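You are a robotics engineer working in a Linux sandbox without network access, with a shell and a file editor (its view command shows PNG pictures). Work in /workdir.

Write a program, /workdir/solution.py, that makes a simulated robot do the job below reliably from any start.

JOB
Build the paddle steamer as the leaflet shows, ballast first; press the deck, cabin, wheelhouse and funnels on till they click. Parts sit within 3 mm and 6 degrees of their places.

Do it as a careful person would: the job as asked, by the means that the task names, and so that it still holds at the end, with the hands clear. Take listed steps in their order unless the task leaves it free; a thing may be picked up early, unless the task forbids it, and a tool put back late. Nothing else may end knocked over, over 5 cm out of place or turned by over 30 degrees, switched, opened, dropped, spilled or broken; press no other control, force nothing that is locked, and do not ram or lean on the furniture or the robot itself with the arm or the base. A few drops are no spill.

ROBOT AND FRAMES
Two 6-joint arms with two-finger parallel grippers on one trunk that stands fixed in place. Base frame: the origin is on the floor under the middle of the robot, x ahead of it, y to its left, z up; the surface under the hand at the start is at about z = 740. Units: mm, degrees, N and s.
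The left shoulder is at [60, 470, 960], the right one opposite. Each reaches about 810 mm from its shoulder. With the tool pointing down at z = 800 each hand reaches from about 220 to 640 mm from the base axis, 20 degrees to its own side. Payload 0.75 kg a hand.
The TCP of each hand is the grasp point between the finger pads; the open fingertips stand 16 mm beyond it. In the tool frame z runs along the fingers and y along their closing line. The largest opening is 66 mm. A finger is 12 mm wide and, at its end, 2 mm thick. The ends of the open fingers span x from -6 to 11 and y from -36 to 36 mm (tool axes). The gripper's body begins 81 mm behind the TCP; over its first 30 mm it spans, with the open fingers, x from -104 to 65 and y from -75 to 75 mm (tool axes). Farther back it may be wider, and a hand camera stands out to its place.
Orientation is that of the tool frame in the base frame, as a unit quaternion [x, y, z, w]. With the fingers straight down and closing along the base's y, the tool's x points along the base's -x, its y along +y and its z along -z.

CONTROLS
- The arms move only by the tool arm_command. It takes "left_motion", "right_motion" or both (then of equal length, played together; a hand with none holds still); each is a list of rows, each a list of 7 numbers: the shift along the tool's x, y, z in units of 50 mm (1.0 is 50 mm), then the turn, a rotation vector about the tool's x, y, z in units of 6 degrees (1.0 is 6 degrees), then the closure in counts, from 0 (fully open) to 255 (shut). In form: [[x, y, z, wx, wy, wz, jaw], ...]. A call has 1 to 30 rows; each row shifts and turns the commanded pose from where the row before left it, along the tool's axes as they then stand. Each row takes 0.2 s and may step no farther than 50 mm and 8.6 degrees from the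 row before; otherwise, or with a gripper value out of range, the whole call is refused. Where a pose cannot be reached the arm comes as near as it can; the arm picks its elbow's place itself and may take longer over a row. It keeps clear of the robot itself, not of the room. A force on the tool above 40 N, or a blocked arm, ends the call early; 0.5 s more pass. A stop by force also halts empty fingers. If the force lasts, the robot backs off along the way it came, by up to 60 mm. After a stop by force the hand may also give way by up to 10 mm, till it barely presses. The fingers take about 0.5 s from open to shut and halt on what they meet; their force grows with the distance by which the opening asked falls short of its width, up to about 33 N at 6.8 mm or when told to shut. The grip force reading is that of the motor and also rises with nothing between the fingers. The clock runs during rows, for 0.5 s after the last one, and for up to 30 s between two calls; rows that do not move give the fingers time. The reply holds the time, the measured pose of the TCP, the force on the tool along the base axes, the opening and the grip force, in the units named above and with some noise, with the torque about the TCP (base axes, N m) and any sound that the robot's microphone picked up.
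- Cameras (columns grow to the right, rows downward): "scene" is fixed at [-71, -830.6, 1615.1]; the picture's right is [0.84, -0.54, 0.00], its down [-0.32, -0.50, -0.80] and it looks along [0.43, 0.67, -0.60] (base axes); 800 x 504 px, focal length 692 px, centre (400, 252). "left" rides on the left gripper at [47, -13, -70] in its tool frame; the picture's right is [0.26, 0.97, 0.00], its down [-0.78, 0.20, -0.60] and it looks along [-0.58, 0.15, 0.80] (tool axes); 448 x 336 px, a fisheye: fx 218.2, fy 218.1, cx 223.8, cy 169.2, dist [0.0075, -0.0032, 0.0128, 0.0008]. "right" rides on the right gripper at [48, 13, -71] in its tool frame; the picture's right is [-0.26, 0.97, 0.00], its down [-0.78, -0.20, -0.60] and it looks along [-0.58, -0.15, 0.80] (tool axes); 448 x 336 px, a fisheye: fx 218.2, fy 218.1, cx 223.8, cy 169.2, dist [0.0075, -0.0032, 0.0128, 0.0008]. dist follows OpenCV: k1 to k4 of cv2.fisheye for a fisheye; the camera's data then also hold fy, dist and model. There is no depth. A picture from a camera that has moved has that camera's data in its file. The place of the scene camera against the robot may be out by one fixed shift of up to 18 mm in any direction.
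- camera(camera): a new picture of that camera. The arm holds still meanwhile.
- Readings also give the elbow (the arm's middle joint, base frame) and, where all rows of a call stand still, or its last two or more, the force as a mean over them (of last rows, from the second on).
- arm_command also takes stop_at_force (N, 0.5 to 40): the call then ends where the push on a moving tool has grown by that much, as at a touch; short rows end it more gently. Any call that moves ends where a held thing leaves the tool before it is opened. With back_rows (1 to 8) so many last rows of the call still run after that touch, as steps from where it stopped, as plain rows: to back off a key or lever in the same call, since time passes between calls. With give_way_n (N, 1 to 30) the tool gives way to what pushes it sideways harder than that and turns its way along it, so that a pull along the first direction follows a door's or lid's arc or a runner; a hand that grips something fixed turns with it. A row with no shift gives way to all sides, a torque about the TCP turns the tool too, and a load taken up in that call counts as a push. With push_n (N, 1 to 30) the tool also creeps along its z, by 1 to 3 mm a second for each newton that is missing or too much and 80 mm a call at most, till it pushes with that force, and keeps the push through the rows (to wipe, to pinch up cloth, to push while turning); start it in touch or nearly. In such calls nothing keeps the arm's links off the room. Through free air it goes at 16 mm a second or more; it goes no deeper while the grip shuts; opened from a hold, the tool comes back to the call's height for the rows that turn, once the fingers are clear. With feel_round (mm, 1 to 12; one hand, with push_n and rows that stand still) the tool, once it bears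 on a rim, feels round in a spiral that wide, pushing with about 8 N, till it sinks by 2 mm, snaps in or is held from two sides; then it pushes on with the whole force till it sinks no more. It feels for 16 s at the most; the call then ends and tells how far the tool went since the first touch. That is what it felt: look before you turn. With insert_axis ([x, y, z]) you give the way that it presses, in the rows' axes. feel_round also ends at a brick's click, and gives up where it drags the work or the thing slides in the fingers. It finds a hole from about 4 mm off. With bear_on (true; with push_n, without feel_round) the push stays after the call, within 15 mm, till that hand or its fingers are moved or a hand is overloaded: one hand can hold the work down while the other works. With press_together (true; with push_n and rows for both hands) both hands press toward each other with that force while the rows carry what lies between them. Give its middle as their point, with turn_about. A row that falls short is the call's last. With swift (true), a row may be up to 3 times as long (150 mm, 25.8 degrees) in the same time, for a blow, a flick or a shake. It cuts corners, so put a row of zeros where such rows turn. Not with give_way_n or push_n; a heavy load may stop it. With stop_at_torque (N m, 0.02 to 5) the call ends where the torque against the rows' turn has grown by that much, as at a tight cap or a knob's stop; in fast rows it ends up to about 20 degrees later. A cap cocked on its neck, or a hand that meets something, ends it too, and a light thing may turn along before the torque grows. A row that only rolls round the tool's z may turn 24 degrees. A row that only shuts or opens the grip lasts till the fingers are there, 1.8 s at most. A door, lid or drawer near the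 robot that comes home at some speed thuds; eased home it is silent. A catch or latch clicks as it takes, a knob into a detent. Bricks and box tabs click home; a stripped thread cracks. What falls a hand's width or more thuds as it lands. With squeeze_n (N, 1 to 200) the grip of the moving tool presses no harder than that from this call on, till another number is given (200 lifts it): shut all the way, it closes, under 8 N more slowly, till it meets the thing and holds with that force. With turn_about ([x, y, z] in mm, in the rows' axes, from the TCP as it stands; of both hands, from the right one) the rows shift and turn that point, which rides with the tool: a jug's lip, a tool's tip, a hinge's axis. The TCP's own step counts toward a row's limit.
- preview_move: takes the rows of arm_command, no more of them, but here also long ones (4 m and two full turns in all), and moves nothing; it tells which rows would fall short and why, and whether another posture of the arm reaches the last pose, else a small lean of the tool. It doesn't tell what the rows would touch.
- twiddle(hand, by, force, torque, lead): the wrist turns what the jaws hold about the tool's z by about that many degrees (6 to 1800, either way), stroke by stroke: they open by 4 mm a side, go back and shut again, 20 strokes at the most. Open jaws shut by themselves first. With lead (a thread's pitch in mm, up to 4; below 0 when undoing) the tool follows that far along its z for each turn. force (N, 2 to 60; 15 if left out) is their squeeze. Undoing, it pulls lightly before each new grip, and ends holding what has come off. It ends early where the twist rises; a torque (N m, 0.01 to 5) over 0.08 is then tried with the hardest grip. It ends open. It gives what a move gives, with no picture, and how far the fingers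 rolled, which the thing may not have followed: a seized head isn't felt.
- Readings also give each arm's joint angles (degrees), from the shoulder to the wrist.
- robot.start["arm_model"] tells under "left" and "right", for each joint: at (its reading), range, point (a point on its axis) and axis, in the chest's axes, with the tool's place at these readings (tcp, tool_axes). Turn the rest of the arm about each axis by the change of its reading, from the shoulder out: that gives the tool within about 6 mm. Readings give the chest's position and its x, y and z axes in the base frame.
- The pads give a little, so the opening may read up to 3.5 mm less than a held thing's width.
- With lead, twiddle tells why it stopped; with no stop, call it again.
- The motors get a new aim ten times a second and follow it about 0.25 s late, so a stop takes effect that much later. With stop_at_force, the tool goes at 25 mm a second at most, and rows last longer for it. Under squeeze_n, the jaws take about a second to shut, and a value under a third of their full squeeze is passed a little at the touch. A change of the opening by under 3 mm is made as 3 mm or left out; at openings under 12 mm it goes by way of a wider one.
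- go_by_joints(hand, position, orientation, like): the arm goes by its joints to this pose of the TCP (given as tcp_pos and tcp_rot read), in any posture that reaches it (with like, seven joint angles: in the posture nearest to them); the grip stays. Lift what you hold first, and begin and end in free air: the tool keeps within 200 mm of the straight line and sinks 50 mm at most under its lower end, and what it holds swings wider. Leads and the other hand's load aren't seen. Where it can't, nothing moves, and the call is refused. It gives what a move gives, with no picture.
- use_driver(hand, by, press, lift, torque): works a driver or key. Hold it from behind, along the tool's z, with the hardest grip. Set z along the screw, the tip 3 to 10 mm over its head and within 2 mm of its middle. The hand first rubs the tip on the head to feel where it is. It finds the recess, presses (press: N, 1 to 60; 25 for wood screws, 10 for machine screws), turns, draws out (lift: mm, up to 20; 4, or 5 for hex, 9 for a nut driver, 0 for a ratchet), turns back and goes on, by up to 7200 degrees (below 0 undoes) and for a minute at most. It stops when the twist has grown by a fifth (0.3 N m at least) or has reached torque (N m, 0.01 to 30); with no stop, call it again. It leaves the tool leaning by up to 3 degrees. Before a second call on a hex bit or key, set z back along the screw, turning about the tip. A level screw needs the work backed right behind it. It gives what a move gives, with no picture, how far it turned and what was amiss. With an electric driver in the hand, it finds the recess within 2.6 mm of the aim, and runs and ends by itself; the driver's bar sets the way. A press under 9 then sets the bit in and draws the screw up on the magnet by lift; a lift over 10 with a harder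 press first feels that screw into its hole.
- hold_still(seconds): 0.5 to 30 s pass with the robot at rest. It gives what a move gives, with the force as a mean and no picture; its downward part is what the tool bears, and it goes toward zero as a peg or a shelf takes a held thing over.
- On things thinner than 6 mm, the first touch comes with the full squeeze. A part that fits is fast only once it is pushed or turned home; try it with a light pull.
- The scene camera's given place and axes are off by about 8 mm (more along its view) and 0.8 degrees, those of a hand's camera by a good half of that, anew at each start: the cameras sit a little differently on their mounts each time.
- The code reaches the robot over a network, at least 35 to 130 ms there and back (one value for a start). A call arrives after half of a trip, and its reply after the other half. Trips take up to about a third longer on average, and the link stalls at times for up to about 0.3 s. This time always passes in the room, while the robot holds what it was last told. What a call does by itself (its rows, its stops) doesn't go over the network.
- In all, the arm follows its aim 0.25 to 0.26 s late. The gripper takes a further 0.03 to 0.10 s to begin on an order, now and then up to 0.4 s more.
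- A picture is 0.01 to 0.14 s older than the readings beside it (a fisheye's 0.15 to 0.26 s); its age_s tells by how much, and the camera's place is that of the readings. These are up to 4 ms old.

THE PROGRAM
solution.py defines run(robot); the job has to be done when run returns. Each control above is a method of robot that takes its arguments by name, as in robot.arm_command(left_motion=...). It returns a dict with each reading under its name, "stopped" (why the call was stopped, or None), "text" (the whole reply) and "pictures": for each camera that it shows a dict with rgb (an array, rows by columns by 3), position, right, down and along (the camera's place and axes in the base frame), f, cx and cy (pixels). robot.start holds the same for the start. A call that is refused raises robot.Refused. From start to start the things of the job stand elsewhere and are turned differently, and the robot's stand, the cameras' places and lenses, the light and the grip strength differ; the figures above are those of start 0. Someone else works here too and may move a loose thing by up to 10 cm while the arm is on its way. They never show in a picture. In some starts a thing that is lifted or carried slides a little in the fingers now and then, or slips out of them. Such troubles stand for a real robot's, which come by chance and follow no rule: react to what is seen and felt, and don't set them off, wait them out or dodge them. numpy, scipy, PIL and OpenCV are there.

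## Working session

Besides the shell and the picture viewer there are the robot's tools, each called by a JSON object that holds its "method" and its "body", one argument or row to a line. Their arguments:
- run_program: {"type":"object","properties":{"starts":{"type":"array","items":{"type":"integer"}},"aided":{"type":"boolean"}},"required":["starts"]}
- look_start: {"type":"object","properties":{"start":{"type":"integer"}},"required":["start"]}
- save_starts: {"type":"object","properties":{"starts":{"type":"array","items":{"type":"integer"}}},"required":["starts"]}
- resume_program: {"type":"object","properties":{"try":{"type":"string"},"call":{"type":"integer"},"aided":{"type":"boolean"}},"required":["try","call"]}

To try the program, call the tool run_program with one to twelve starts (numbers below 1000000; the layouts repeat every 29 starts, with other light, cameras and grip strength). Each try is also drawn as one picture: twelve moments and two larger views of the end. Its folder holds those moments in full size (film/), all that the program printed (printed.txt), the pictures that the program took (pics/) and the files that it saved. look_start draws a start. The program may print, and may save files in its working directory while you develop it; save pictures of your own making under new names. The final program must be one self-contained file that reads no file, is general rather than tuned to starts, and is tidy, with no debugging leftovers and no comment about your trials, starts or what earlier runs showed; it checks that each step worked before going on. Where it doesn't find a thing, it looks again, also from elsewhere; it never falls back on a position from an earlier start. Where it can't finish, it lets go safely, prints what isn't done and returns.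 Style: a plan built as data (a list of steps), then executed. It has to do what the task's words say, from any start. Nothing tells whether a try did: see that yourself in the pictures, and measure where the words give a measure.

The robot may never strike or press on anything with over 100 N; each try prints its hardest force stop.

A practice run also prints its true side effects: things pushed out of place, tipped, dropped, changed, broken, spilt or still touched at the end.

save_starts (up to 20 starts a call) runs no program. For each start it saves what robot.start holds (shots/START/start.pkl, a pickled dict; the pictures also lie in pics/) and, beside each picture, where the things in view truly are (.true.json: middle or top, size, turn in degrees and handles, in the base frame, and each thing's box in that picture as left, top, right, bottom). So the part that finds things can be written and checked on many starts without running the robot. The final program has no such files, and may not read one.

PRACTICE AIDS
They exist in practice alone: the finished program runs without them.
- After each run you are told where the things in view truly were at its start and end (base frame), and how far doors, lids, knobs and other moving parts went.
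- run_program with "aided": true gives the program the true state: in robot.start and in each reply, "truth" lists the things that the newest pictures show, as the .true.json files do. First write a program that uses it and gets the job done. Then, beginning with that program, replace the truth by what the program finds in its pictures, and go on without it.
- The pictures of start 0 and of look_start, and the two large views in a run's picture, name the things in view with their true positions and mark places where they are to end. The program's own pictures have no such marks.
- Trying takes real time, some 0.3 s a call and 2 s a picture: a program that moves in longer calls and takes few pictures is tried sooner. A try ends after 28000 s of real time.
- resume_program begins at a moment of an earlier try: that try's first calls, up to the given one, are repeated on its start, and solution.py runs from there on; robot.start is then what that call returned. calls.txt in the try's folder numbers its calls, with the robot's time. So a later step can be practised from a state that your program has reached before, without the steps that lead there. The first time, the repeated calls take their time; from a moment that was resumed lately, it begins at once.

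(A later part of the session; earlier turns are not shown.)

```bash
cd /workdir && cat src/g_arm.py src/h_room.py src/k_ways.py
```

```text
# ---------------------------------------------------------------- the arms

UPPER_ARM, FOREARM, HAND = np.array([60.0, 0, 300]), 299.7, 199.6
JOINT_AXES = (Z, Y, Y, X, Y, X)
JOINT_RANGES = np.array([[-168, 168], [-95, 64], [30, 168], [-120, 120], [13, 119], [-169, 169]])
LINK_WEIGHTS = np.array([0, 7.75, 3.14, 4.02, 1.13, 5.4])      # N
SAG = np.array([0, 0.175, 0.16, 0.55, 0.25, 0])                # degrees that each joint gives per N m
FRICTION = np.array([0.28, 0.69, 0.43, 0.11, 0.07, 0.27])      # degrees by which each joint trails its command
WIDEST = 66.0
DOWN = np.diag([-1.0, 1, -1])


class Mishap(Exception):
    """Something did not go as planned; the step is tried afresh."""


class Impasse(Exception):
    """Trying again will not help."""


class Arm:
    """One arm with its gripper and camera. Its poses and joint angles are the true ones, as far as they are known."""

    def __init__(self, robot, name):
        self.robot, self.name = robot, name
        self.side = 1 if name == "left" else -1
        self.shoulder = np.array([60.0, 470 * self.side, 960])
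        self.offsets = np.zeros(6)          # true joint angles less the ones read
        self.jaw, self.parked = 0, False
        self.load = self.grip = self.pinch = None   # the thing in the fingers, its pose in the tool's axes, and how it is held
        self.plumb = Z                      # which way was down, in the tool's axes, when it was taken
        self.tries, self.clicked = 0, False         # how often it was offered up since, and whether it was heard to click
        self.note(robot.start)
        self.mount = inverse(self.tool) @ camera_pose(robot.start["pictures"][name])
        self.gains = np.ones(3)             # the camera's white balance
        self.command = None                 # unknown until the arm is given an absolute pose

    # Kinematics; these take one posture or a stack of them.

    def chain(self, joints):
        """The tool's pose, and the axis and place of each joint."""
        angles = np.asarray(joints, float) - [0, 0, 90, 0, 0, 0]
        rotation, place, axes, places = np.eye(3), self.shoulder, [], []
        for number, (axis, link) in enumerate(zip(JOINT_AXES, (0 * X, UPPER_ARM, FOREARM * X, 0 * X, 0 * X, HAND * X))):
            rotation = rotation @ turns(axis, angles[..., number])
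            axes.append(rotation @ axis)
            places.append(place + 0 * axes[-1])
            place = place + rotation @ link
        return pose(place, rotation @ turn(Y * 90)), np.stack(axes, -2), np.stack(places, -2)

    def pose_at(self, joints):
        return self.chain(joints)[0]

    def slopes(self, joints, point):
        """How a point of the tool shifts and the tool turns for a degree of each joint."""
        tool, axes, places = self.chain(joints)
        return np.c_[np.radians(np.cross(axes, apply(tool, point) - places)), axes].T

    def joints_for(self, tool):
        """The joint angles for a tool pose; NaN where it is too far."""
        wrist = tool[..., :3, 3] - HAND * tool[..., :3, 2] - self.shoulder
        span, upper = np.linalg.norm(wrist, axis=-1), np.linalg.norm(UPPER_ARM)
        with np.errstate(invalid="ignore"):
            rise = np.arccos((upper ** 2 + span ** 2 - FOREARM ** 2) / (2 * upper * span))
            bend = np.arccos((span ** 2 - upper ** 2 - FOREARM ** 2) / (2 * upper * FOREARM))
        crank = np.arctan2(UPPER_ARM[0], UPPER_ARM[2])
        waist = np.degrees(np.arctan2(wrist[..., 1], wrist[..., 0]))
        shoulder, elbow = np.degrees(np.arccos(wrist[..., 2] / span) - rise - crank), np.degrees(bend + crank)
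        rest = (turns(Z, waist) @ turns(Y, shoulder + elbow - 90)).swapaxes(-1, -2) @ tool[..., :3, :3] @ turn(Y * -90)
        hand = np.degrees([np.arctan2(rest[..., 1, 0], -rest[..., 2, 0]), np.arccos(rest[..., 0, 0].clip(-1, 1)),
                           np.arctan2(rest[..., 0, 1], rest[..., 0, 2])])
        return np.stack([waist, shoulder, elbow, *hand], -1)

    def strain(self, tool):
        """How awkward a pose is: 0 for an easy one, infinite for one out of reach."""
        joints = self.joints_for(tool)
        room = np.minimum(joints - JOINT_RANGES[:, 0], JOINT_RANGES[:, 1] - joints)
        return np.where((room > 0).all(-1), (np.clip(1 - room / [10, 10, 28, 50, 20, 10], 0, 1) ** 2).sum(-1), np.inf)

    def command_for(self, joints, direction=0, push=0):
        """The pose to command for these angles, allowing for gravity, friction and a downward push."""
        tool, axes, places = self.chain(joints)
        centres = np.array([places[0], places[1] + 0.7 * (places[2] - places[1]), places[2] + 0.35 * (places[3] - places[2]),
                            places[2] + 0.85 * (places[3] - places[2]), apply(tool, [0, 0, -155]), apply(tool, [15, 0, -95])])
        levers = np.einsum("ja,jla->jl", axes, np.cross(np.vstack([centres, tool[:3, 3]]) - places[:, None], -Z)) / 1000
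        load = np.triu(levers[:, :6]) @ LINK_WEIGHTS - 1.55 * push * levers[:, 6]
        friction = FRICTION * [1, abs(load[1]) / 7, 1, 1, 1, 1]
        return self.pose_at(joints - self.offsets + direction * friction - SAG * load)

    # Readings

    def note(self, reply):
        """Takes in a reply. The angles are read coarsely, so the tool's read pose refines them."""
        self.angles, self.gap = list(reply[self.name + "_joint angles"]), reply[self.name + "_finger_gap"]
        self.clicked |= "snap" in reply["text"]
        coarse = np.delete(self.angles, 2) * [-self.side, 1, 1, -self.side, 1, -self.side]
        read = pose(reply[self.name + "_tcp_pos"], Rotation.from_quat(reply[self.name + "_tcp_rot"]).as_matrix())
        slopes, error = self.slopes(coarse, (0, 0, 0)), difference(read, self.pose_at(coarse))
        self.read = coarse + slopes.T @ np.linalg.solve(slopes @ slopes.T + 3 * np.eye(6), error)
        if self.load:
            self.load.frame = self.tool @ self.grip

    @property
    def joints(self):
        return self.read + self.offsets

    @property
    def tool(self):
        return self.pose_at(self.joints)

    def snap(self):
        view = View(self.robot.camera(camera=self.name)["pictures"][self.name], self.gains)
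        view.arm, view.read, view.gap = self, self.read, self.gap
        return self.placed(view)

    def placed(self, view):
        """Gives one of this arm's pictures the camera pose that the present calibration implies."""
        tool = self.pose_at(view.read + self.offsets)
        view.place(tool @ self.mount, fingers(view.gap, 0.4), tool)
        return view

    # Motion

    def send(self, rows):
        for first in range(0, len(rows), 30):
            motion = [[float(value) for value in row] for row in rows[first:first + 30]]
            reply = self.robot.arm_command(**{self.name + "_motion": motion})
            self.note(reply)
            if reply["stopped"] or "out of reach" in reply["text"]:
                self.command = None
                raise Mishap(f"the {self.name} arm fell short: {reply['stopped'] or 'out of reach'}")

    def anchor(self):
        """Rows are steps from the last command, of which long ways lose track: sets it to where the arm is."""
        self.command = self.command_for(self.joints)
        with suppress(self.robot.Refused):
            self.note(self.robot.go_by_joints(hand=self.name, position=self.command[:3, 3].tolist(), like=self.angles,
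                                              orientation=Rotation.from_matrix(self.command[:3, :3]).as_quat().tolist()))

    def rows_to(self, command):
        step, self.command = inverse(self.command) @ command, command
        rotation = turn_vector(step)
        count = int(max(np.linalg.norm(step[:3, 3]) / 49, np.linalg.norm(rotation) / 8.5)) + 1
        return [[*step[:3, 3] @ turn(rotation * k / count) / (50 * count), *rotation / (6 * count), self.jaw]
                for k in range(count)]

    def follow(self, path):
        """Goes through a list of postures, and then eases off so that the joints do not creep on."""
        if self.command is None:
            self.anchor()
        rows, turning, direction, self.parked = [], self.joints, np.zeros(6), False
        for joints in [*path, path[-1]]:
            moved = abs(joints - turning) > 0.025
            direction, turning = np.where(moved, np.sign(joints - turning), direction), np.where(moved, joints, turning)
            rows += self.rows_to(self.command_for(joints, direction))
        self.send(rows + self.rows_to(self.command_for(path[-1])))

    def line(self, start, end, pace):
        """The postures along a straight way between two poses, slowing down at its end."""
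        change = difference(end, start)
        count = int(max(np.linalg.norm(change[:3]) / pace, np.linalg.norm(change[3:]) / 6)) + 1
        shares = [*np.arange(1, count) / count, 1 - 0.3 / count, 1]
        path = self.joints_for(np.array([nudged(start, change * share) for share in shares]))
        if np.isnan(path).any() or abs(np.diff(path, axis=0)).max() > 90:
            raise Mishap(f"the {self.name} arm cannot go straight there")
        return list(path)

    def slide(self, tool, pace=12):
        self.follow(self.line(self.tool, tool, pace))

    def press(self):
        """Pushes straight down, ever harder, till something is heard to snap home."""
        joints = self.joints
        with suppress(Mishap):      # the robot's own force limit may end the push
            for push in range(10, 46, 5):
                if not self.clicked:
                    self.send(self.rows_to(self.command_for(joints, 0, push)) + [[0] * 6 + [self.jaw]])
                    trace("press", "", push=push, F=np.array(_R.last[self.name + "_force"]), went=difference(self.tool, self.pose_at(joints)))  # DEV
        self.follow([self.joints])

    def settle(self, tool, point=(0, 0, 0), tolerance=0.45, tries=3):
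        """Takes out what is left of the error at a point of the tool, above all sideways.

        Small steps are left to the wrist, whose joints stick least.
        """
        slack, missed = np.array([tolerance, tolerance, 2, 1, 1, 1]), np.zeros(6)
        for _ in range(tries):
            joints, now = self.joints, self.tool
            error = np.r_[apply(tool, point) - apply(now, point), difference(tool, now)[3:]] / slack
            if abs(error).max() < 1:
                break
            slopes, reluctance = self.slopes(joints, point) / slack[:, None], np.array([30, 15, 15, 0.1, 0.1, 0.1])
            for _ in range(2):
                step = np.linalg.solve(slopes.T @ slopes + np.diag(reluctance), slopes.T @ error)
                reluctance = np.where(abs(step) < FRICTION * [0.3, 0.2, 0.3, 0, 0, 0.5], 1e9, 0.1)
            extra = np.where(missed * step > 0, 0.6 * missed, 0)
            self.follow([joints + (step + extra) / 2, joints + step + extra])
            missed = np.clip(joints + step + extra - self.joints, -0.3, 0.3)

    def set_opening(self, opening, at_once=True):
        self.jaw = int(round(255 * np.clip(1 - opening / WIDEST, 0, 1)))
        if at_once:
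            self.send([[0] * 6 + [self.jaw]] * 2)
# ---------------------------------------------------------------- what is where

TABLE = 740.0
TABLE_FROM, TABLE_TO = np.array([170, -680]), np.array([870, 680])
PLINTH = (178, 845)             # how far forward and how high the robot's own body reaches
WOBBLE = doubt(0.8, 0.25)       # of a calibrated camera's pose
BODY = np.array([[-104, 65], [-75, 75], [-230, -81]])
CAMERA_BOX = np.array([[20, 72], [-40, 40], [-81, -62]])


@dataclass(eq=False)
class Thing:
    kind: Kind
    frame: np.ndarray
    covariance: np.ndarray = field(default_factory=lambda: doubt(2, 2))
    score: float = 2            # how well the pictures bear it out

    @property
    def solid(self):
        return self.kind.shape, self.frame

    @property
    def middle(self):
        return self.kind.middle(self.frame)

    @property
    def skin(self):
        return apply(self.frame, self.kind.skin)

    @property
    def level(self):
        return self.frame[2, 3] + self.kind.platform[1]

    @property
    def outward(self):
        """The level directions out over each side of its platform."""
        outline = self.kind.platform[0]
        return np.cross(unit(np.c_[np.roll(outline, -1, 0) - outline, np.zeros(len(outline))]), Z) @ self.frame[:3, :3].T

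    def beyond(self, points):
        """How far the points lie beyond each side of its platform."""
        outline, outward = self.kind.platform[0], self.outward[:, :2]
        corners = apply(self.frame, np.c_[outline, np.zeros(len(outline))])[:, :2]
        return points[..., :2] @ outward.T - (corners * outward).sum(1)

    def overlaps(self, other):
        near = np.linalg.norm(self.middle - other.middle) < self.kind.shape.radius + other.kind.shape.radius
        return near and (cKDTree(self.skin).query(other.skin)[0] < 4).mean() > 0.35


def gripper_corners(tools, openings):
    """For each tool pose, the four corners of the fingertips and then those of the gripper's body."""
    boxes = [(-1.5, 8.4), (-1.7, 1.7), (16,)], [*BODY[:2], np.linspace(*BODY[2], 4)], CAMERA_BOX
    corners = np.array([corner for box in boxes for corner in itertools.product(*box)])
    spread = Y * np.sign(corners) * (np.arange(len(corners)) < 4)[:, None]
    return apply(tools, corners + spread * np.reshape(openings, (-1, 1, 1)) / 2)


def clearance(tools, openings, points, enough=30):
    """For each tool pose, how near the gripper comes to the points, on its way in along its fingers too."""
    result = np.full(len(tools), float(enough))
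    for number, (tool, half) in enumerate(zip(tools, np.broadcast_to(openings, len(tools)) / 2)):
        x, y, z = tool[:3, :3].T @ (points - tool[:3, 3]).T
        near = (z < 16 + enough) & (abs(y) < 75 + enough) & (abs(x + 16) < 88 + enough) & (z > BODY[2, 0] - enough)
        if near.any():
            x, y, z = x[near], abs(y[near]), z[near]
            back, front, outer = (np.interp(z, FINGER[:, 0], FINGER[:, column]) for column in (1, 2, 4))
            gaps = [np.max([back - x, x - front, half - y, y - half - outer, z - 16], 0)]
            gaps += [np.max([box[0, 0] - x, x - box[0, 1], y - box[1, 1], z - box[2, 1]], 0) for box in (BODY, CAMERA_BOX)]
            result[number] = min(enough, np.min(gaps))
    return result


class Room:
    def __init__(self):
        self.boards, self.leaflet = [], []
        self.stands = []        # that parts were taken from
        self.loose = []         # parts that lie about
        self.boat = []          # the hull, and the parts fitted so far
        self.held = []
        self.failed = []        # tool poses at which taking or leaving a part did not work

    @property
    def things(self):
        return [*self.leaflet, *self.loose, *self.boat, *self.held]

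    def lying(self, kind):
        """The loose parts of a kind, the surest first."""
        return sorted((thing for thing in self.loose if thing.kind is kind), key=lambda thing: -thing.score)

    def wanted(self, kind):
        return kind.count - sum(thing.kind is kind for thing in self.boat + self.held)

    def add(self, thing):
        """Takes a new find in among the loose parts, unless surer ones rule it out."""
        rivals = [other for other in self.things if other.overlaps(thing)]
        if thing.score > thing.kind.least - 0.3 and all(other in self.loose and other.score < thing.score for other in rivals):
            self.loose = [other for other in self.loose if other not in rivals] + [thing]
            extra = self.lying(thing.kind)[self.wanted(thing.kind):]
            self.loose = [other for other in self.loose if other not in extra]

    def obstacles(self, but=None):
        things = self.leaflet + self.stands + self.loose + self.boat
        return np.vstack([np.zeros((1, 3))] + [thing.skin for thing in things if thing is not but])

    @property
    def platforms(self):
        return [thing for thing in self.boards + self.boat if thing.kind.platform]

    def ground(self, points, margin=0):
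        """The height of the table, or of a board or the boat, under the points."""
        height = np.full(np.shape(points)[:-1], TABLE)
        for thing in self.platforms:
            height = np.where(thing.beyond(points).max(-1) < margin, np.maximum(height, thing.level), height)
        return height

    def headroom(self, points):
        return (points[..., 2] - np.where(points[..., 0] < PLINTH[0], PLINTH[1], self.ground(points, 2))).min(-1)

    def move_boat(self, frame):
        change = frame @ inverse(self.boat[0].frame)
        for thing in self.boat:
            thing.frame = change @ thing.frame
# ---------------------------------------------------------------- ways through the room

SIGHT = unit([-0.26, 0.08, 0.96])      # from a camera, in its tool's axes, to where the fingers hide least
LOOKING = np.array([turn(Z * yaw) @ DOWN @ turn(Y * pitch) @ turn(X * roll)
                    for yaw in range(0, 360, 20) for pitch in (-20, 0, 18, 36) for roll in (-24, 0, 24)])


def raised(arm, tool, height):
    """The pose brought up to a height (along the fingers, if they are empty), and drawn in as far as the arm needs."""
    way = Z if arm.load or tool[2, 2] > -0.5 else tool[:3, 2] / tool[2, 2]
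    tool = shifted(tool, way * max(0, height - tool[2, 3]))
    inward = unit((arm.shoulder - tool[:3, 3]) * [1, 1, 0])
    tools = shifted(tool, inward * np.array([0, *range(6, 200, 6), *range(-6, -100, -6)])[:, None])
    easy = np.isfinite(arm.strain(tools))
    return tools[easy.argmax()] if easy.any() else None


def travel(room, arm, goal, floor=TABLE + 70, margin=18):
    """Goes up, across and down to a pose, no higher than the things on the way ask for."""
    start, points, best = arm.tool, room.obstacles(), (-np.inf, None)
    tree = cKDTree(points)
    opening = arm.gap if arm.load else max(arm.gap, WIDEST * (1 - arm.jaw / 255))
    for lift in (0, 15, 30, 45, 60, 80, 105, 135, 170):
        corners = [raised(arm, tool, min(start[2, 3], goal[2, 3]) + lift) for tool in (start, goal)]
        if any(corner is None for corner in corners):
            break
        first, last = (arm.joints_for(corner) for corner in corners)
        count = int((abs(last - first) / [3.5, 4, 6, 7, 7, 7]).max()) + 2
        across = np.linspace(first, last, count)
        tools = arm.pose_at(np.linspace(first, last, 2 * count))
        gripper = gripper_corners(tools, opening)
        spare = [clearance(tools, opening, points).min(), gripper[..., 2].min() - floor + margin, room.headroom(gripper).min() + 8]
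        if arm.load:
            swept = apply(tools @ arm.grip, arm.load.kind.skin[::3])
            spare += [tree.query(swept, distance_upper_bound=30)[0].min(), room.headroom(swept).min()]
        best = max(best, (min(spare), (corners, across)), key=lambda entry: entry[0])
        if best[0] >= margin:
            break
    if best[0] < 5:
        raise Mishap(f"no free way for the {arm.name} arm")
    (up, over), across = best[1]
    path = [*(arm.line(start, up, 25) if not np.allclose(start, up) else []), *across]
    path += arm.line(over, goal, 20) if not np.allclose(over, goal) else [across[-1]]
    arm.follow(path)
    arm.command = None


def viewpoint(room, arm, target, distance, earlier=(), floor=TABLE + 70):
    """The best pose from which the arm's camera sees a point, unlike the earlier ones; None if there is none."""
    reaches = distance * np.array([1, 1.2, 1.45, 1.75])
    sights = arm.mount[:3, 3] + SIGHT * [1, arm.side, 1] * reaches[:, None]
    tools = pose(target - np.einsum("rij,dj->dri", LOOKING, sights), LOOKING)
    costs = arm.strain(tools) + 3 * (reaches[:, None] / distance - 1)
    tools, costs = tools[np.isfinite(costs)], costs[np.isfinite(costs)]
    eyes, corners = apply(tools, arm.mount[None, :3, 3])[:, 0], gripper_corners(tools, WIDEST)
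    slant = angle_between(eyes - target, Z)
    costs += (angle_between(tools[:, :3, 2], -Z) / 40) ** 2 + ((slant - 20) / 18) ** 2
    costs += abs(arm.joints_for(tools) - arm.joints).max(1) / 130
    for tool in earlier:
        unlike = np.linalg.norm(turn_vector(tools[:, :3, :3] @ tool[:3, :3].T), axis=1)
        costs += 4 * np.exp(-(unlike / 60) ** 2 - (np.linalg.norm(tools[:, :3, 3] - tool[:3, 3], axis=1) / 200) ** 2)
    allowed = (corners[..., 2].min(1) > floor) & (room.headroom(corners) > 12)
    if not room.leaflet:
        allowed &= corners[..., 0].max(1) < TABLE_TO[0] - 190
    points = room.obstacles()
    for number in np.flatnonzero(allowed)[np.argsort(costs[allowed])]:
        if clearance(tools[number, None], WIDEST, points)[0] > 22:
            return tools[number]
    return None


def park(room, arm):
    if not arm.parked:
        travel(room, arm, pose([300, 450 * arm.side, TABLE + 210], turn(Z * 60 * -arm.side) @ DOWN))
        arm.parked = True
```

```bash
cd /workdir && cat src/j_scan.py src/l_survey.py
```

```text
# ---------------------------------------------------------------- keeping track of the loose parts

SEARCH_ORDER = ("hull", "deck", "cabin", "wheelhouse", "wheel", "lifebuoy", "funnel", "barrel", "mast", "pennant",
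                "funnel top", "ballast")
GOOD = 1.2          # a score that leaves no doubt


def cover(view, kind, frame, others):
    """How well the colours bear out a part at a pose (-1 to 1), and the share of it that the picture can show."""
    corners = view.project(apply(frame, kind.shape.corners))
    step = max(0.8, np.ptp(corners, axis=0).max() / 45)
    grid = np.stack(np.meshgrid(*(np.arange(a - 4 * step, b + 5 * step, step) for a, b in zip(corners.min(0), corners.max(0)))), -1)
    pixels = grid.reshape(-1, 2)
    rays = view.rays(pixels)
    depth, paints, normals = cast(view.eye, rays, [(kind.shape, frame)])
    other_depth, other_paints, _ = cast(view.eye, rays, others)
    clear, inside = view.shows(pixels) & (sample(view.open, pixels) > 0.5), np.isfinite(depth)
    shown = inside & clear & (depth < other_depth)
    filled = binary_fill_holes(inside.reshape(grid.shape[:2])).astype(np.uint8)
    ring = (cv2.dilate(filled, np.ones((9, 9))) > filled).ravel() & clear & (other_paints != kind.paint)
    telling = shown & ((kind.paint != "steel") | (normals[:, 2] > 0.7))
    own = view.likeness(pixels[telling], paints[telling]) @ (other_paints[telling] != kind.paint) / (telling.sum() + 1)
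    spill = 0.25 if kind.paint == "tan" else sample(view.like(kind.paint), pixels[ring]).sum() / (ring.sum() + 1)
    return own - spill, shown.sum() / (inside.sum() + 1)


def about_middle(kind, frame, covariance):
    """The covariance of a part's pose, from that of a frame at its middle."""
    arm = lever(frame[:3, 3] - kind.middle(frame))
    return arm @ covariance @ arm.T


def weigh(room, views, kind, guess, covariance, schedule=MEDIUM, but=None):
    """Fits a part to the pictures, and scores it by its edges and its colours."""
    others = [thing.solid for thing in room.things if thing is not but and thing.score > thing.kind.least]
    found = fit(views, [(kind.shape, pose())], guess, about_middle(kind, guess, covariance), schedule, others,
                WOBBLE if len(views) > 1 else None, 160 * max(1, kind.shape.radius / 30))
    covers, shares = np.array([cover(view, kind, found.frame, others) for view in views]).T
    score = found.quality + covers @ shares / (shares.sum() + 1e-6) - 0.3 * max(0, 1.3 - shares.sum())
    return Thing(kind, found.frame, found.covariance, score)


def best_views(views, point, radius):
    """The pictures, three at the most, that show the surroundings of a point best."""
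    around = point + 0.6 * radius * np.array([X, Y, -X, -Y, 0 * X])
    worth = [(view.shows(view.project(around)) * sample(view.open, view.project(around))).mean()
             / np.linalg.norm(point - view.eye) for view in views]
    return [views[number] for number in np.argsort(worth)[::-1][:3] if worth[number] > 1 / 650]


def patches(room, view, kind):
    """The patches of a kind's paint, of about its size, that nothing known explains: promise, middle pixel and radius."""
    mask, gap, speck = (view.like(kind.paint) * view.open > 0.5).astype(np.uint8), 5, 2
    if kind.paint == "tan":         # the table has the same colour, but lacks the sharp shading
        mask, gap, speck = cv2.erode(mask, np.ones((5, 5))) * (view.crispness() > 0.4), 25, 11
    for thing in room.things:
        if thing.score > thing.kind.least and (thing.kind.paint != "tan" or kind.paint in ("tan", "brown")):
            drawn = silhouette(thing.kind, thing.frame, lambda points: view.project(points).clip(-999, 999), mask.shape)
            mask *= cv2.dilate(drawn, np.ones((7, 7))) == 0
    mask = cv2.morphologyEx(cv2.morphologyEx(mask, cv2.MORPH_CLOSE, np.ones((gap, gap))), cv2.MORPH_OPEN, np.ones((speck, speck)))
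    found = []
    for outline in cv2.findContours(mask, cv2.RETR_EXTERNAL, cv2.CHAIN_APPROX_NONE)[0]:
        middle, radius = cv2.minEnclosingCircle(outline)
        spot = view.on_level(middle, TABLE + 20)
        scale = np.linalg.norm(spot - view.eye) / view.focal[0]
        share = cv2.contourArea(cv2.convexHull(outline)) * scale ** 2 / kind.bulk
        if (0.2 < share < 4 and scale < 1.6 and angle_between(view.eye - spot, Z) < 55
                and (spot[:2] > TABLE_FROM).all() and (spot[:2] < TABLE_TO).all()):
            crisp = np.percentile(sample(view.crispness(), outline[:, 0]), 30)
            found.append((crisp * min(share, 0.8, 1.2 / share) / scale, np.array(middle), radius * scale))
    return found


def footings(room, view, kind, pixel, rest):
    """The heights, and leans over a board's edge, at which a part seen at that pixel may lie."""
    height = kind.middle(kind.resting(turn(rest), 0 * Z))[2]
    found = [(TABLE, None)] * bool(room.ground(view.on_level(pixel, TABLE + height), -15) == TABLE)
    for thing in room.platforms:
        spot = view.on_level(pixel, thing.level + height)
        beyond = thing.beyond(spot)
        if beyond.max() < 10 and room.ground(spot, -8) < thing.level + 3:
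            found.append((thing.level, None))
        if thing in room.boards and -10 < beyond.max() < kind.shape.radius + 8:
            found.append((TABLE, turn(np.cross(Z, thing.outward[beyond.argmax()]) * np.degrees(BOARD / 1.3 / kind.shape.radius))))
        if thing in room.boards and beyond.max() < 0 and kind.name == "lifebuoy":
            found.append((thing.level + STAND, None))
    return found


def explain(room, views, view, kind, pixel, span):
    """The likeliest way for a part of that kind to lie where one of the pictures has that pixel."""
    views = list({view: 0, **dict.fromkeys(best_views(views, view.on_level(pixel, TABLE + 20), kind.shape.radius))})[:3]
    found = []
    for rest in kind.rests:
        for ground, lean in footings(room, view, kind, pixel, rest):
            covariance = doubt([5, 5, 0.8], [0.7, 0.7, 15]) if lean is None else doubt([5, 5, 3], [8, 8, 15])
            for guess in guesses(view, kind, pixel, span, ground, rest, np.eye(3) if lean is None else lean):
                found.append(weigh(room, views, kind, guess, covariance))
                found[-1].score -= 0.03 * (rest != kind.rests[0]) + 0.07 * (rest == INVERTED) + 0.04 * (lean is not None)
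    return sorted(found, key=lambda thing: -thing.score)[:1]


def scan(room, views):
    """Looks through the pictures for the parts that are still to be fitted and not well known yet."""
    for kind in (KINDS[name] for name in SEARCH_ORDER):
        tried = []
        while sum(thing.score > GOOD for thing in room.lying(kind)) < room.wanted(kind) and len(tried) < 8:
            options = [(promise, view, pixel, radius) for view in views for promise, pixel, radius in patches(room, view, kind)
                       if not any(view is other and np.linalg.norm(pixel - place) < 6 for other, place in tried)]
            if not options:
                break
            _, view, pixel, radius = max(options, key=lambda option: option[0])
            tried.append((view, pixel))
            for thing in explain(room, views, view, kind, pixel, max(radius, kind.shape.radius) * 0.7):
                room.add(thing)


def review(room, views, target=None):
    """Brings the loose parts up to date with new pictures; the target is worked out afresh."""
    if not views:
        room.loose = [thing for thing in room.loose if thing is not target]
    for thing in [thing for thing in room.loose if thing is not target] + [target] * (target in room.loose):
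        kind, others = thing.kind, [other.solid for other in room.things if other is not thing]
        near = [view for view in views if np.linalg.norm(thing.middle - view.eye) < 200 + kind.shape.radius
                and cover(view, kind, thing.frame, others)[1] > 0.7]
        if thing is target or (near and thing in room.loose):
            room.loose.remove(thing)
            near = near or views
            found = [weigh(room, near, kind, thing.frame, doubt([4, 4, 1], [1.5, 1.5, 5]))]
            if thing is target or found[0].score < kind.least:
                found[0].score -= 0.05
                found += explain(room, near, near[-1], kind, near[-1].project(thing.middle), 0.5 * kind.shape.radius + 5)
            best = max(found, key=lambda thing: thing.score)
            if kind.name == "ballast":      # no picture tells on which side it lies, so what is known of that is kept
                best.frame = min(best.frame, best.frame @ QUARTER_ROLL, key=lambda frame: -abs(frame[:3, 2] @ thing.frame[:3, 2]))
            room.add(best)
    scan(room, views)
# ---------------------------------------------------------------- the first look round, and calibration

OFFSET_DOUBT = np.array([1.2, 0.6, 0.6, 3, 2.5, 3])
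CELL = 4
TABLE_CELLS = np.stack(np.meshgrid(*(np.arange(a, b, CELL) for a, b in zip(TABLE_FROM, TABLE_TO)), TABLE + BOARD), -1)[:, :, 0]
WOOD = np.array([1.15, 1, 0.74])


def balance_white(arm, views):
    """Sets the camera's gains so that the table's wood has its usual colour."""
    wood = []
    for view in views:
        pixels = view.project(TABLE_CELLS[10:-10, 10:-50])
        colours = sample(view.rgb, pixels[view.shows(pixels) & (sample(view.open, pixels) == 1)])
        hue, saturation, value = cv2.cvtColor(colours[None] / 255, cv2.COLOR_RGB2HSV)[0].T
        wood.append(colours[(abs(hue - 40) < 18) & (saturation > 0.12) & (value > 0.3)])
    wood = np.vstack(wood)
    arm.gains = arm.gains * WOOD / np.median(wood / wood[:, 1:2], 0)
    for view in views:
        view.develop(arm.gains)


def find_mount(arm, views):
    """Finds how the camera sits on the hand, from where the fingers show in its pictures."""
    for view in views:
        view.frame, view.fingers = arm.mount, []
    about_camera = lever(-arm.mount[:3, 3])
    found = fit(views, [(fingers(views[0].gap), pose())], pose(), about_camera @ doubt(4.5, 0.3) @ about_camera.T,
                ((30, 12), (20, 8), *FAR[2:]), limit=600)
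    arm.mount = inverse(found.frame) @ arm.mount
    for view in views:
        arm.placed(view)


def paint_map(views, paint):
    """How much each cell of the table looks like the paint; near pictures count most."""
    total, weight = 0, 1e-3
    for view in views:
        pixels = view.project(TABLE_CELLS)
        clear = view.shows(pixels) * sample(view.open, pixels) * (300 / np.linalg.norm(TABLE_CELLS - view.eye, axis=-1)) ** 4
        total, weight = total + clear * sample(view.like(paint), pixels), weight + clear
    return total / weight


def hull_spot(views):
    red = cv2.blur(paint_map(views, "red"), (110 // CELL, 110 // CELL))
    return TABLE_CELLS[np.unravel_index(red.argmax(), red.shape)] - BOARD * Z


def find_boards(views):
    teal = cv2.morphologyEx((paint_map(views, "teal") > 0.5).astype(np.uint8), cv2.MORPH_CLOSE, np.ones((3, 3)))
    boards = []
    for outline in cv2.findContours(teal, cv2.RETR_EXTERNAL, cv2.CHAIN_APPROX_SIMPLE)[0]:
        middle, (length, width), yaw = cv2.minAreaRect(outline)
        if min(length, width) * CELL > 180:
            guess = pose([*TABLE_FROM + np.array(middle) * CELL, TABLE], turn(Z * (yaw + 90 * (length > width))))
            found = fit(views, [(KINDS["board"].shape, pose())], guess, doubt([15, 15, 0.1], [0.1, 0.1, 5]), FAR[1:-1],
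                        wobble=doubt(2, 0.7), limit=200)
            boards.append(Thing(KINDS["board"], found.frame))
    return boards


def find_leaflet(views):
    """Tries places for the leaflet, and takes the one with most white just within its outline and least just beyond."""
    kind = KINDS["leaflet"]
    foot = [(0, y, 10, 0, y, -20) for y in range(-200, 201, 40)]
    sides = [(0, 198 * side, z, 0, 225 * side, z) for side in (1, -1) for z in (10, 40, 70)]
    probes = apply(spin(Y * 27), np.reshape(foot + sides, (-1, 3)))
    probes[:, 0] += np.minimum(probes[:, 2], 0)
    probes[:, 2] = np.maximum(probes[:, 2], 0)
    frames = np.array([pose([x, y, TABLE], turn(Z * yaw)) for x in range(560, 840, 10) for y in range(-300, 301, 20)
                       for yaw in range(-12, 13, 4)])
    points, total, weight = apply(frames, probes), 0, 0.1
    for view in views:
        pixels = view.project(points)
        clear = view.shows(pixels) * sample(view.open, pixels) * (300 / np.linalg.norm(points - view.eye, axis=-1)) ** 2
        total, weight = total + clear * sample(view.like("white"), pixels), weight + clear
    white = total / weight
    guess = frames[(white[:, ::2] * (1 - white[:, 1::2])).sum(1).argmax()]
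    return Thing(kind, fit(views, [(kind.shape, pose())], guess, doubt([10, 15, 0.1], [0.1, 1, 3]), FAR[1:-1],
                           wobble=doubt(2, 0.7), limit=200).frame)


def sighting(view, landmark, starts, prior, schedule):
    """What one picture tells of a landmark: its pose against the camera, and a weight for the errors of that."""
    solids = [(landmark.kind.shape, pose())]
    found = max((fit([view], solids, start, prior, schedule, limit=300) for start in starts), key=lambda f: f.quality)
    found = fit([view], solids, found.frame, doubt(15, 5), NEAR, limit=900)
    if found.quality < 0.38 or found.length < 450:
        return []
    arm = lever(found.frame[:3, 3] - view.eye)
    spread = np.linalg.inv(found.evidence + 1e-4 * np.eye(6)) + doubt(0.5, [0.7, 0.7, 0.2]) + arm @ doubt(0.4, 0.1) @ arm.T
    return [(view, landmark, inverse(view.frame) @ found.frame, np.linalg.cholesky(np.linalg.inv(spread)).T)]


def calibrate(arms, sightings):
    """Finds the joints' offsets and the landmarks' places on the table that make all the sightings agree."""
    views, seen, relatives, weights = zip(*sightings)
    landmarks, reads = list(dict.fromkeys(seen)), np.array([view.read for view in views])
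    which, owners = [landmarks.index(landmark) for landmark in seen], [arms.index(view.arm) for view in views]

    def unpack(values):
        frames = [nudged(landmark.frame, np.array([x, y, 0, 0, 0, yaw]) * 30)
                  for landmark, (x, y, yaw) in zip(landmarks, values[12:].reshape(-1, 3))]
        return values[:12].reshape(2, 6) * OFFSET_DOUBT, np.array(frames)

    def misses(values):
        offsets, frames = unpack(values)
        cameras = np.array([arm.pose_at(reads + offset) @ arm.mount for arm, offset in zip(arms, offsets)])
        errors = difference(cameras[owners, np.arange(len(views))] @ relatives, frames[which])
        return np.r_[np.einsum("nij,nj->ni", weights, errors).ravel(), values]

    values = np.zeros(12 + 3 * len(landmarks))
    for loss in ("soft_l1", "cauchy"):
        values = least_squares(misses, values, loss=loss, f_scale=2, max_nfev=30).x
    offsets, frames = unpack(values)
    for arm, offset in zip(arms, offsets):
        arm.offsets = offset
    for landmark, frame in zip(landmarks, frames):
        landmark.frame = frame


def look(room, arm, point, distance, earlier=(), floor=TABLE + 70):
    """Takes a picture of a point, from a side unlike those of the earlier pictures."""
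    tool = viewpoint(room, arm, point, distance, [view.fingers[0][1] for view in earlier if view.arm is arm], floor)
    if tool is None:
        raise Mishap(f"the {arm.name} camera cannot look there")
    arm.set_opening(WIDEST, at_once=False)
    travel(room, arm, tool, floor - 5)
    return arm.snap()


def table_spots(arm):
    """Points on an arm's half of the table whose surroundings together cover it."""
    return [np.array([x, y * arm.side, TABLE]) for x, y in ((330, 200), (310, 450), (520, 450), (700, 450), (720, 260), (560, 210))]


def survey(room, arms):
    """Looks over the whole table with each camera, calibrates the arms, and finds what stands there."""
    views, sightings, hull = [], [], Thing(KINDS["hull"], pose())
    park(room, arms[1])
    for arm in arms:
        for spot in table_spots(arm):
            views.append(look(room, arm, spot, 235, views, TABLE + 125))
        balance_white(arm, views[-6:])
        find_mount(arm, views[-6:])
        hull.frame = pose(hull_spot(views))
        for _ in range(4):
            views.append(look(room, arm, hull.middle, 170, views, TABLE + 95))
            starts = guesses(views[-1], hull.kind, views[-1].project(hull_spot(views[-1:])), 90, TABLE)
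            for found in sighting(views[-1], hull, starts, doubt(15, 5), FAR):
                sightings.append(found)
                hull.frame = hull.kind.resting(turn(Z * heading((views[-1].frame @ found[2])[:, 0])),
                                               np.r_[hull.kind.middle(views[-1].frame @ found[2])[:2], TABLE])
        park(room, arm)
    if len(sightings) < 3:
        raise Mishap("the hull was not found")
    calibrate(arms, sightings)
    room.boards = find_boards([view.arm.placed(view) for view in views])
    calibrate(arms, [found for view in views for landmark in [*room.boards, hull]
                     for found in sighting(view, landmark, [landmark.frame], doubt(4, 1.5), MEDIUM)])
    room.leaflet, room.loose = [find_leaflet([view.arm.placed(view) for view in views])], [hull]
    scan(room, views)
```

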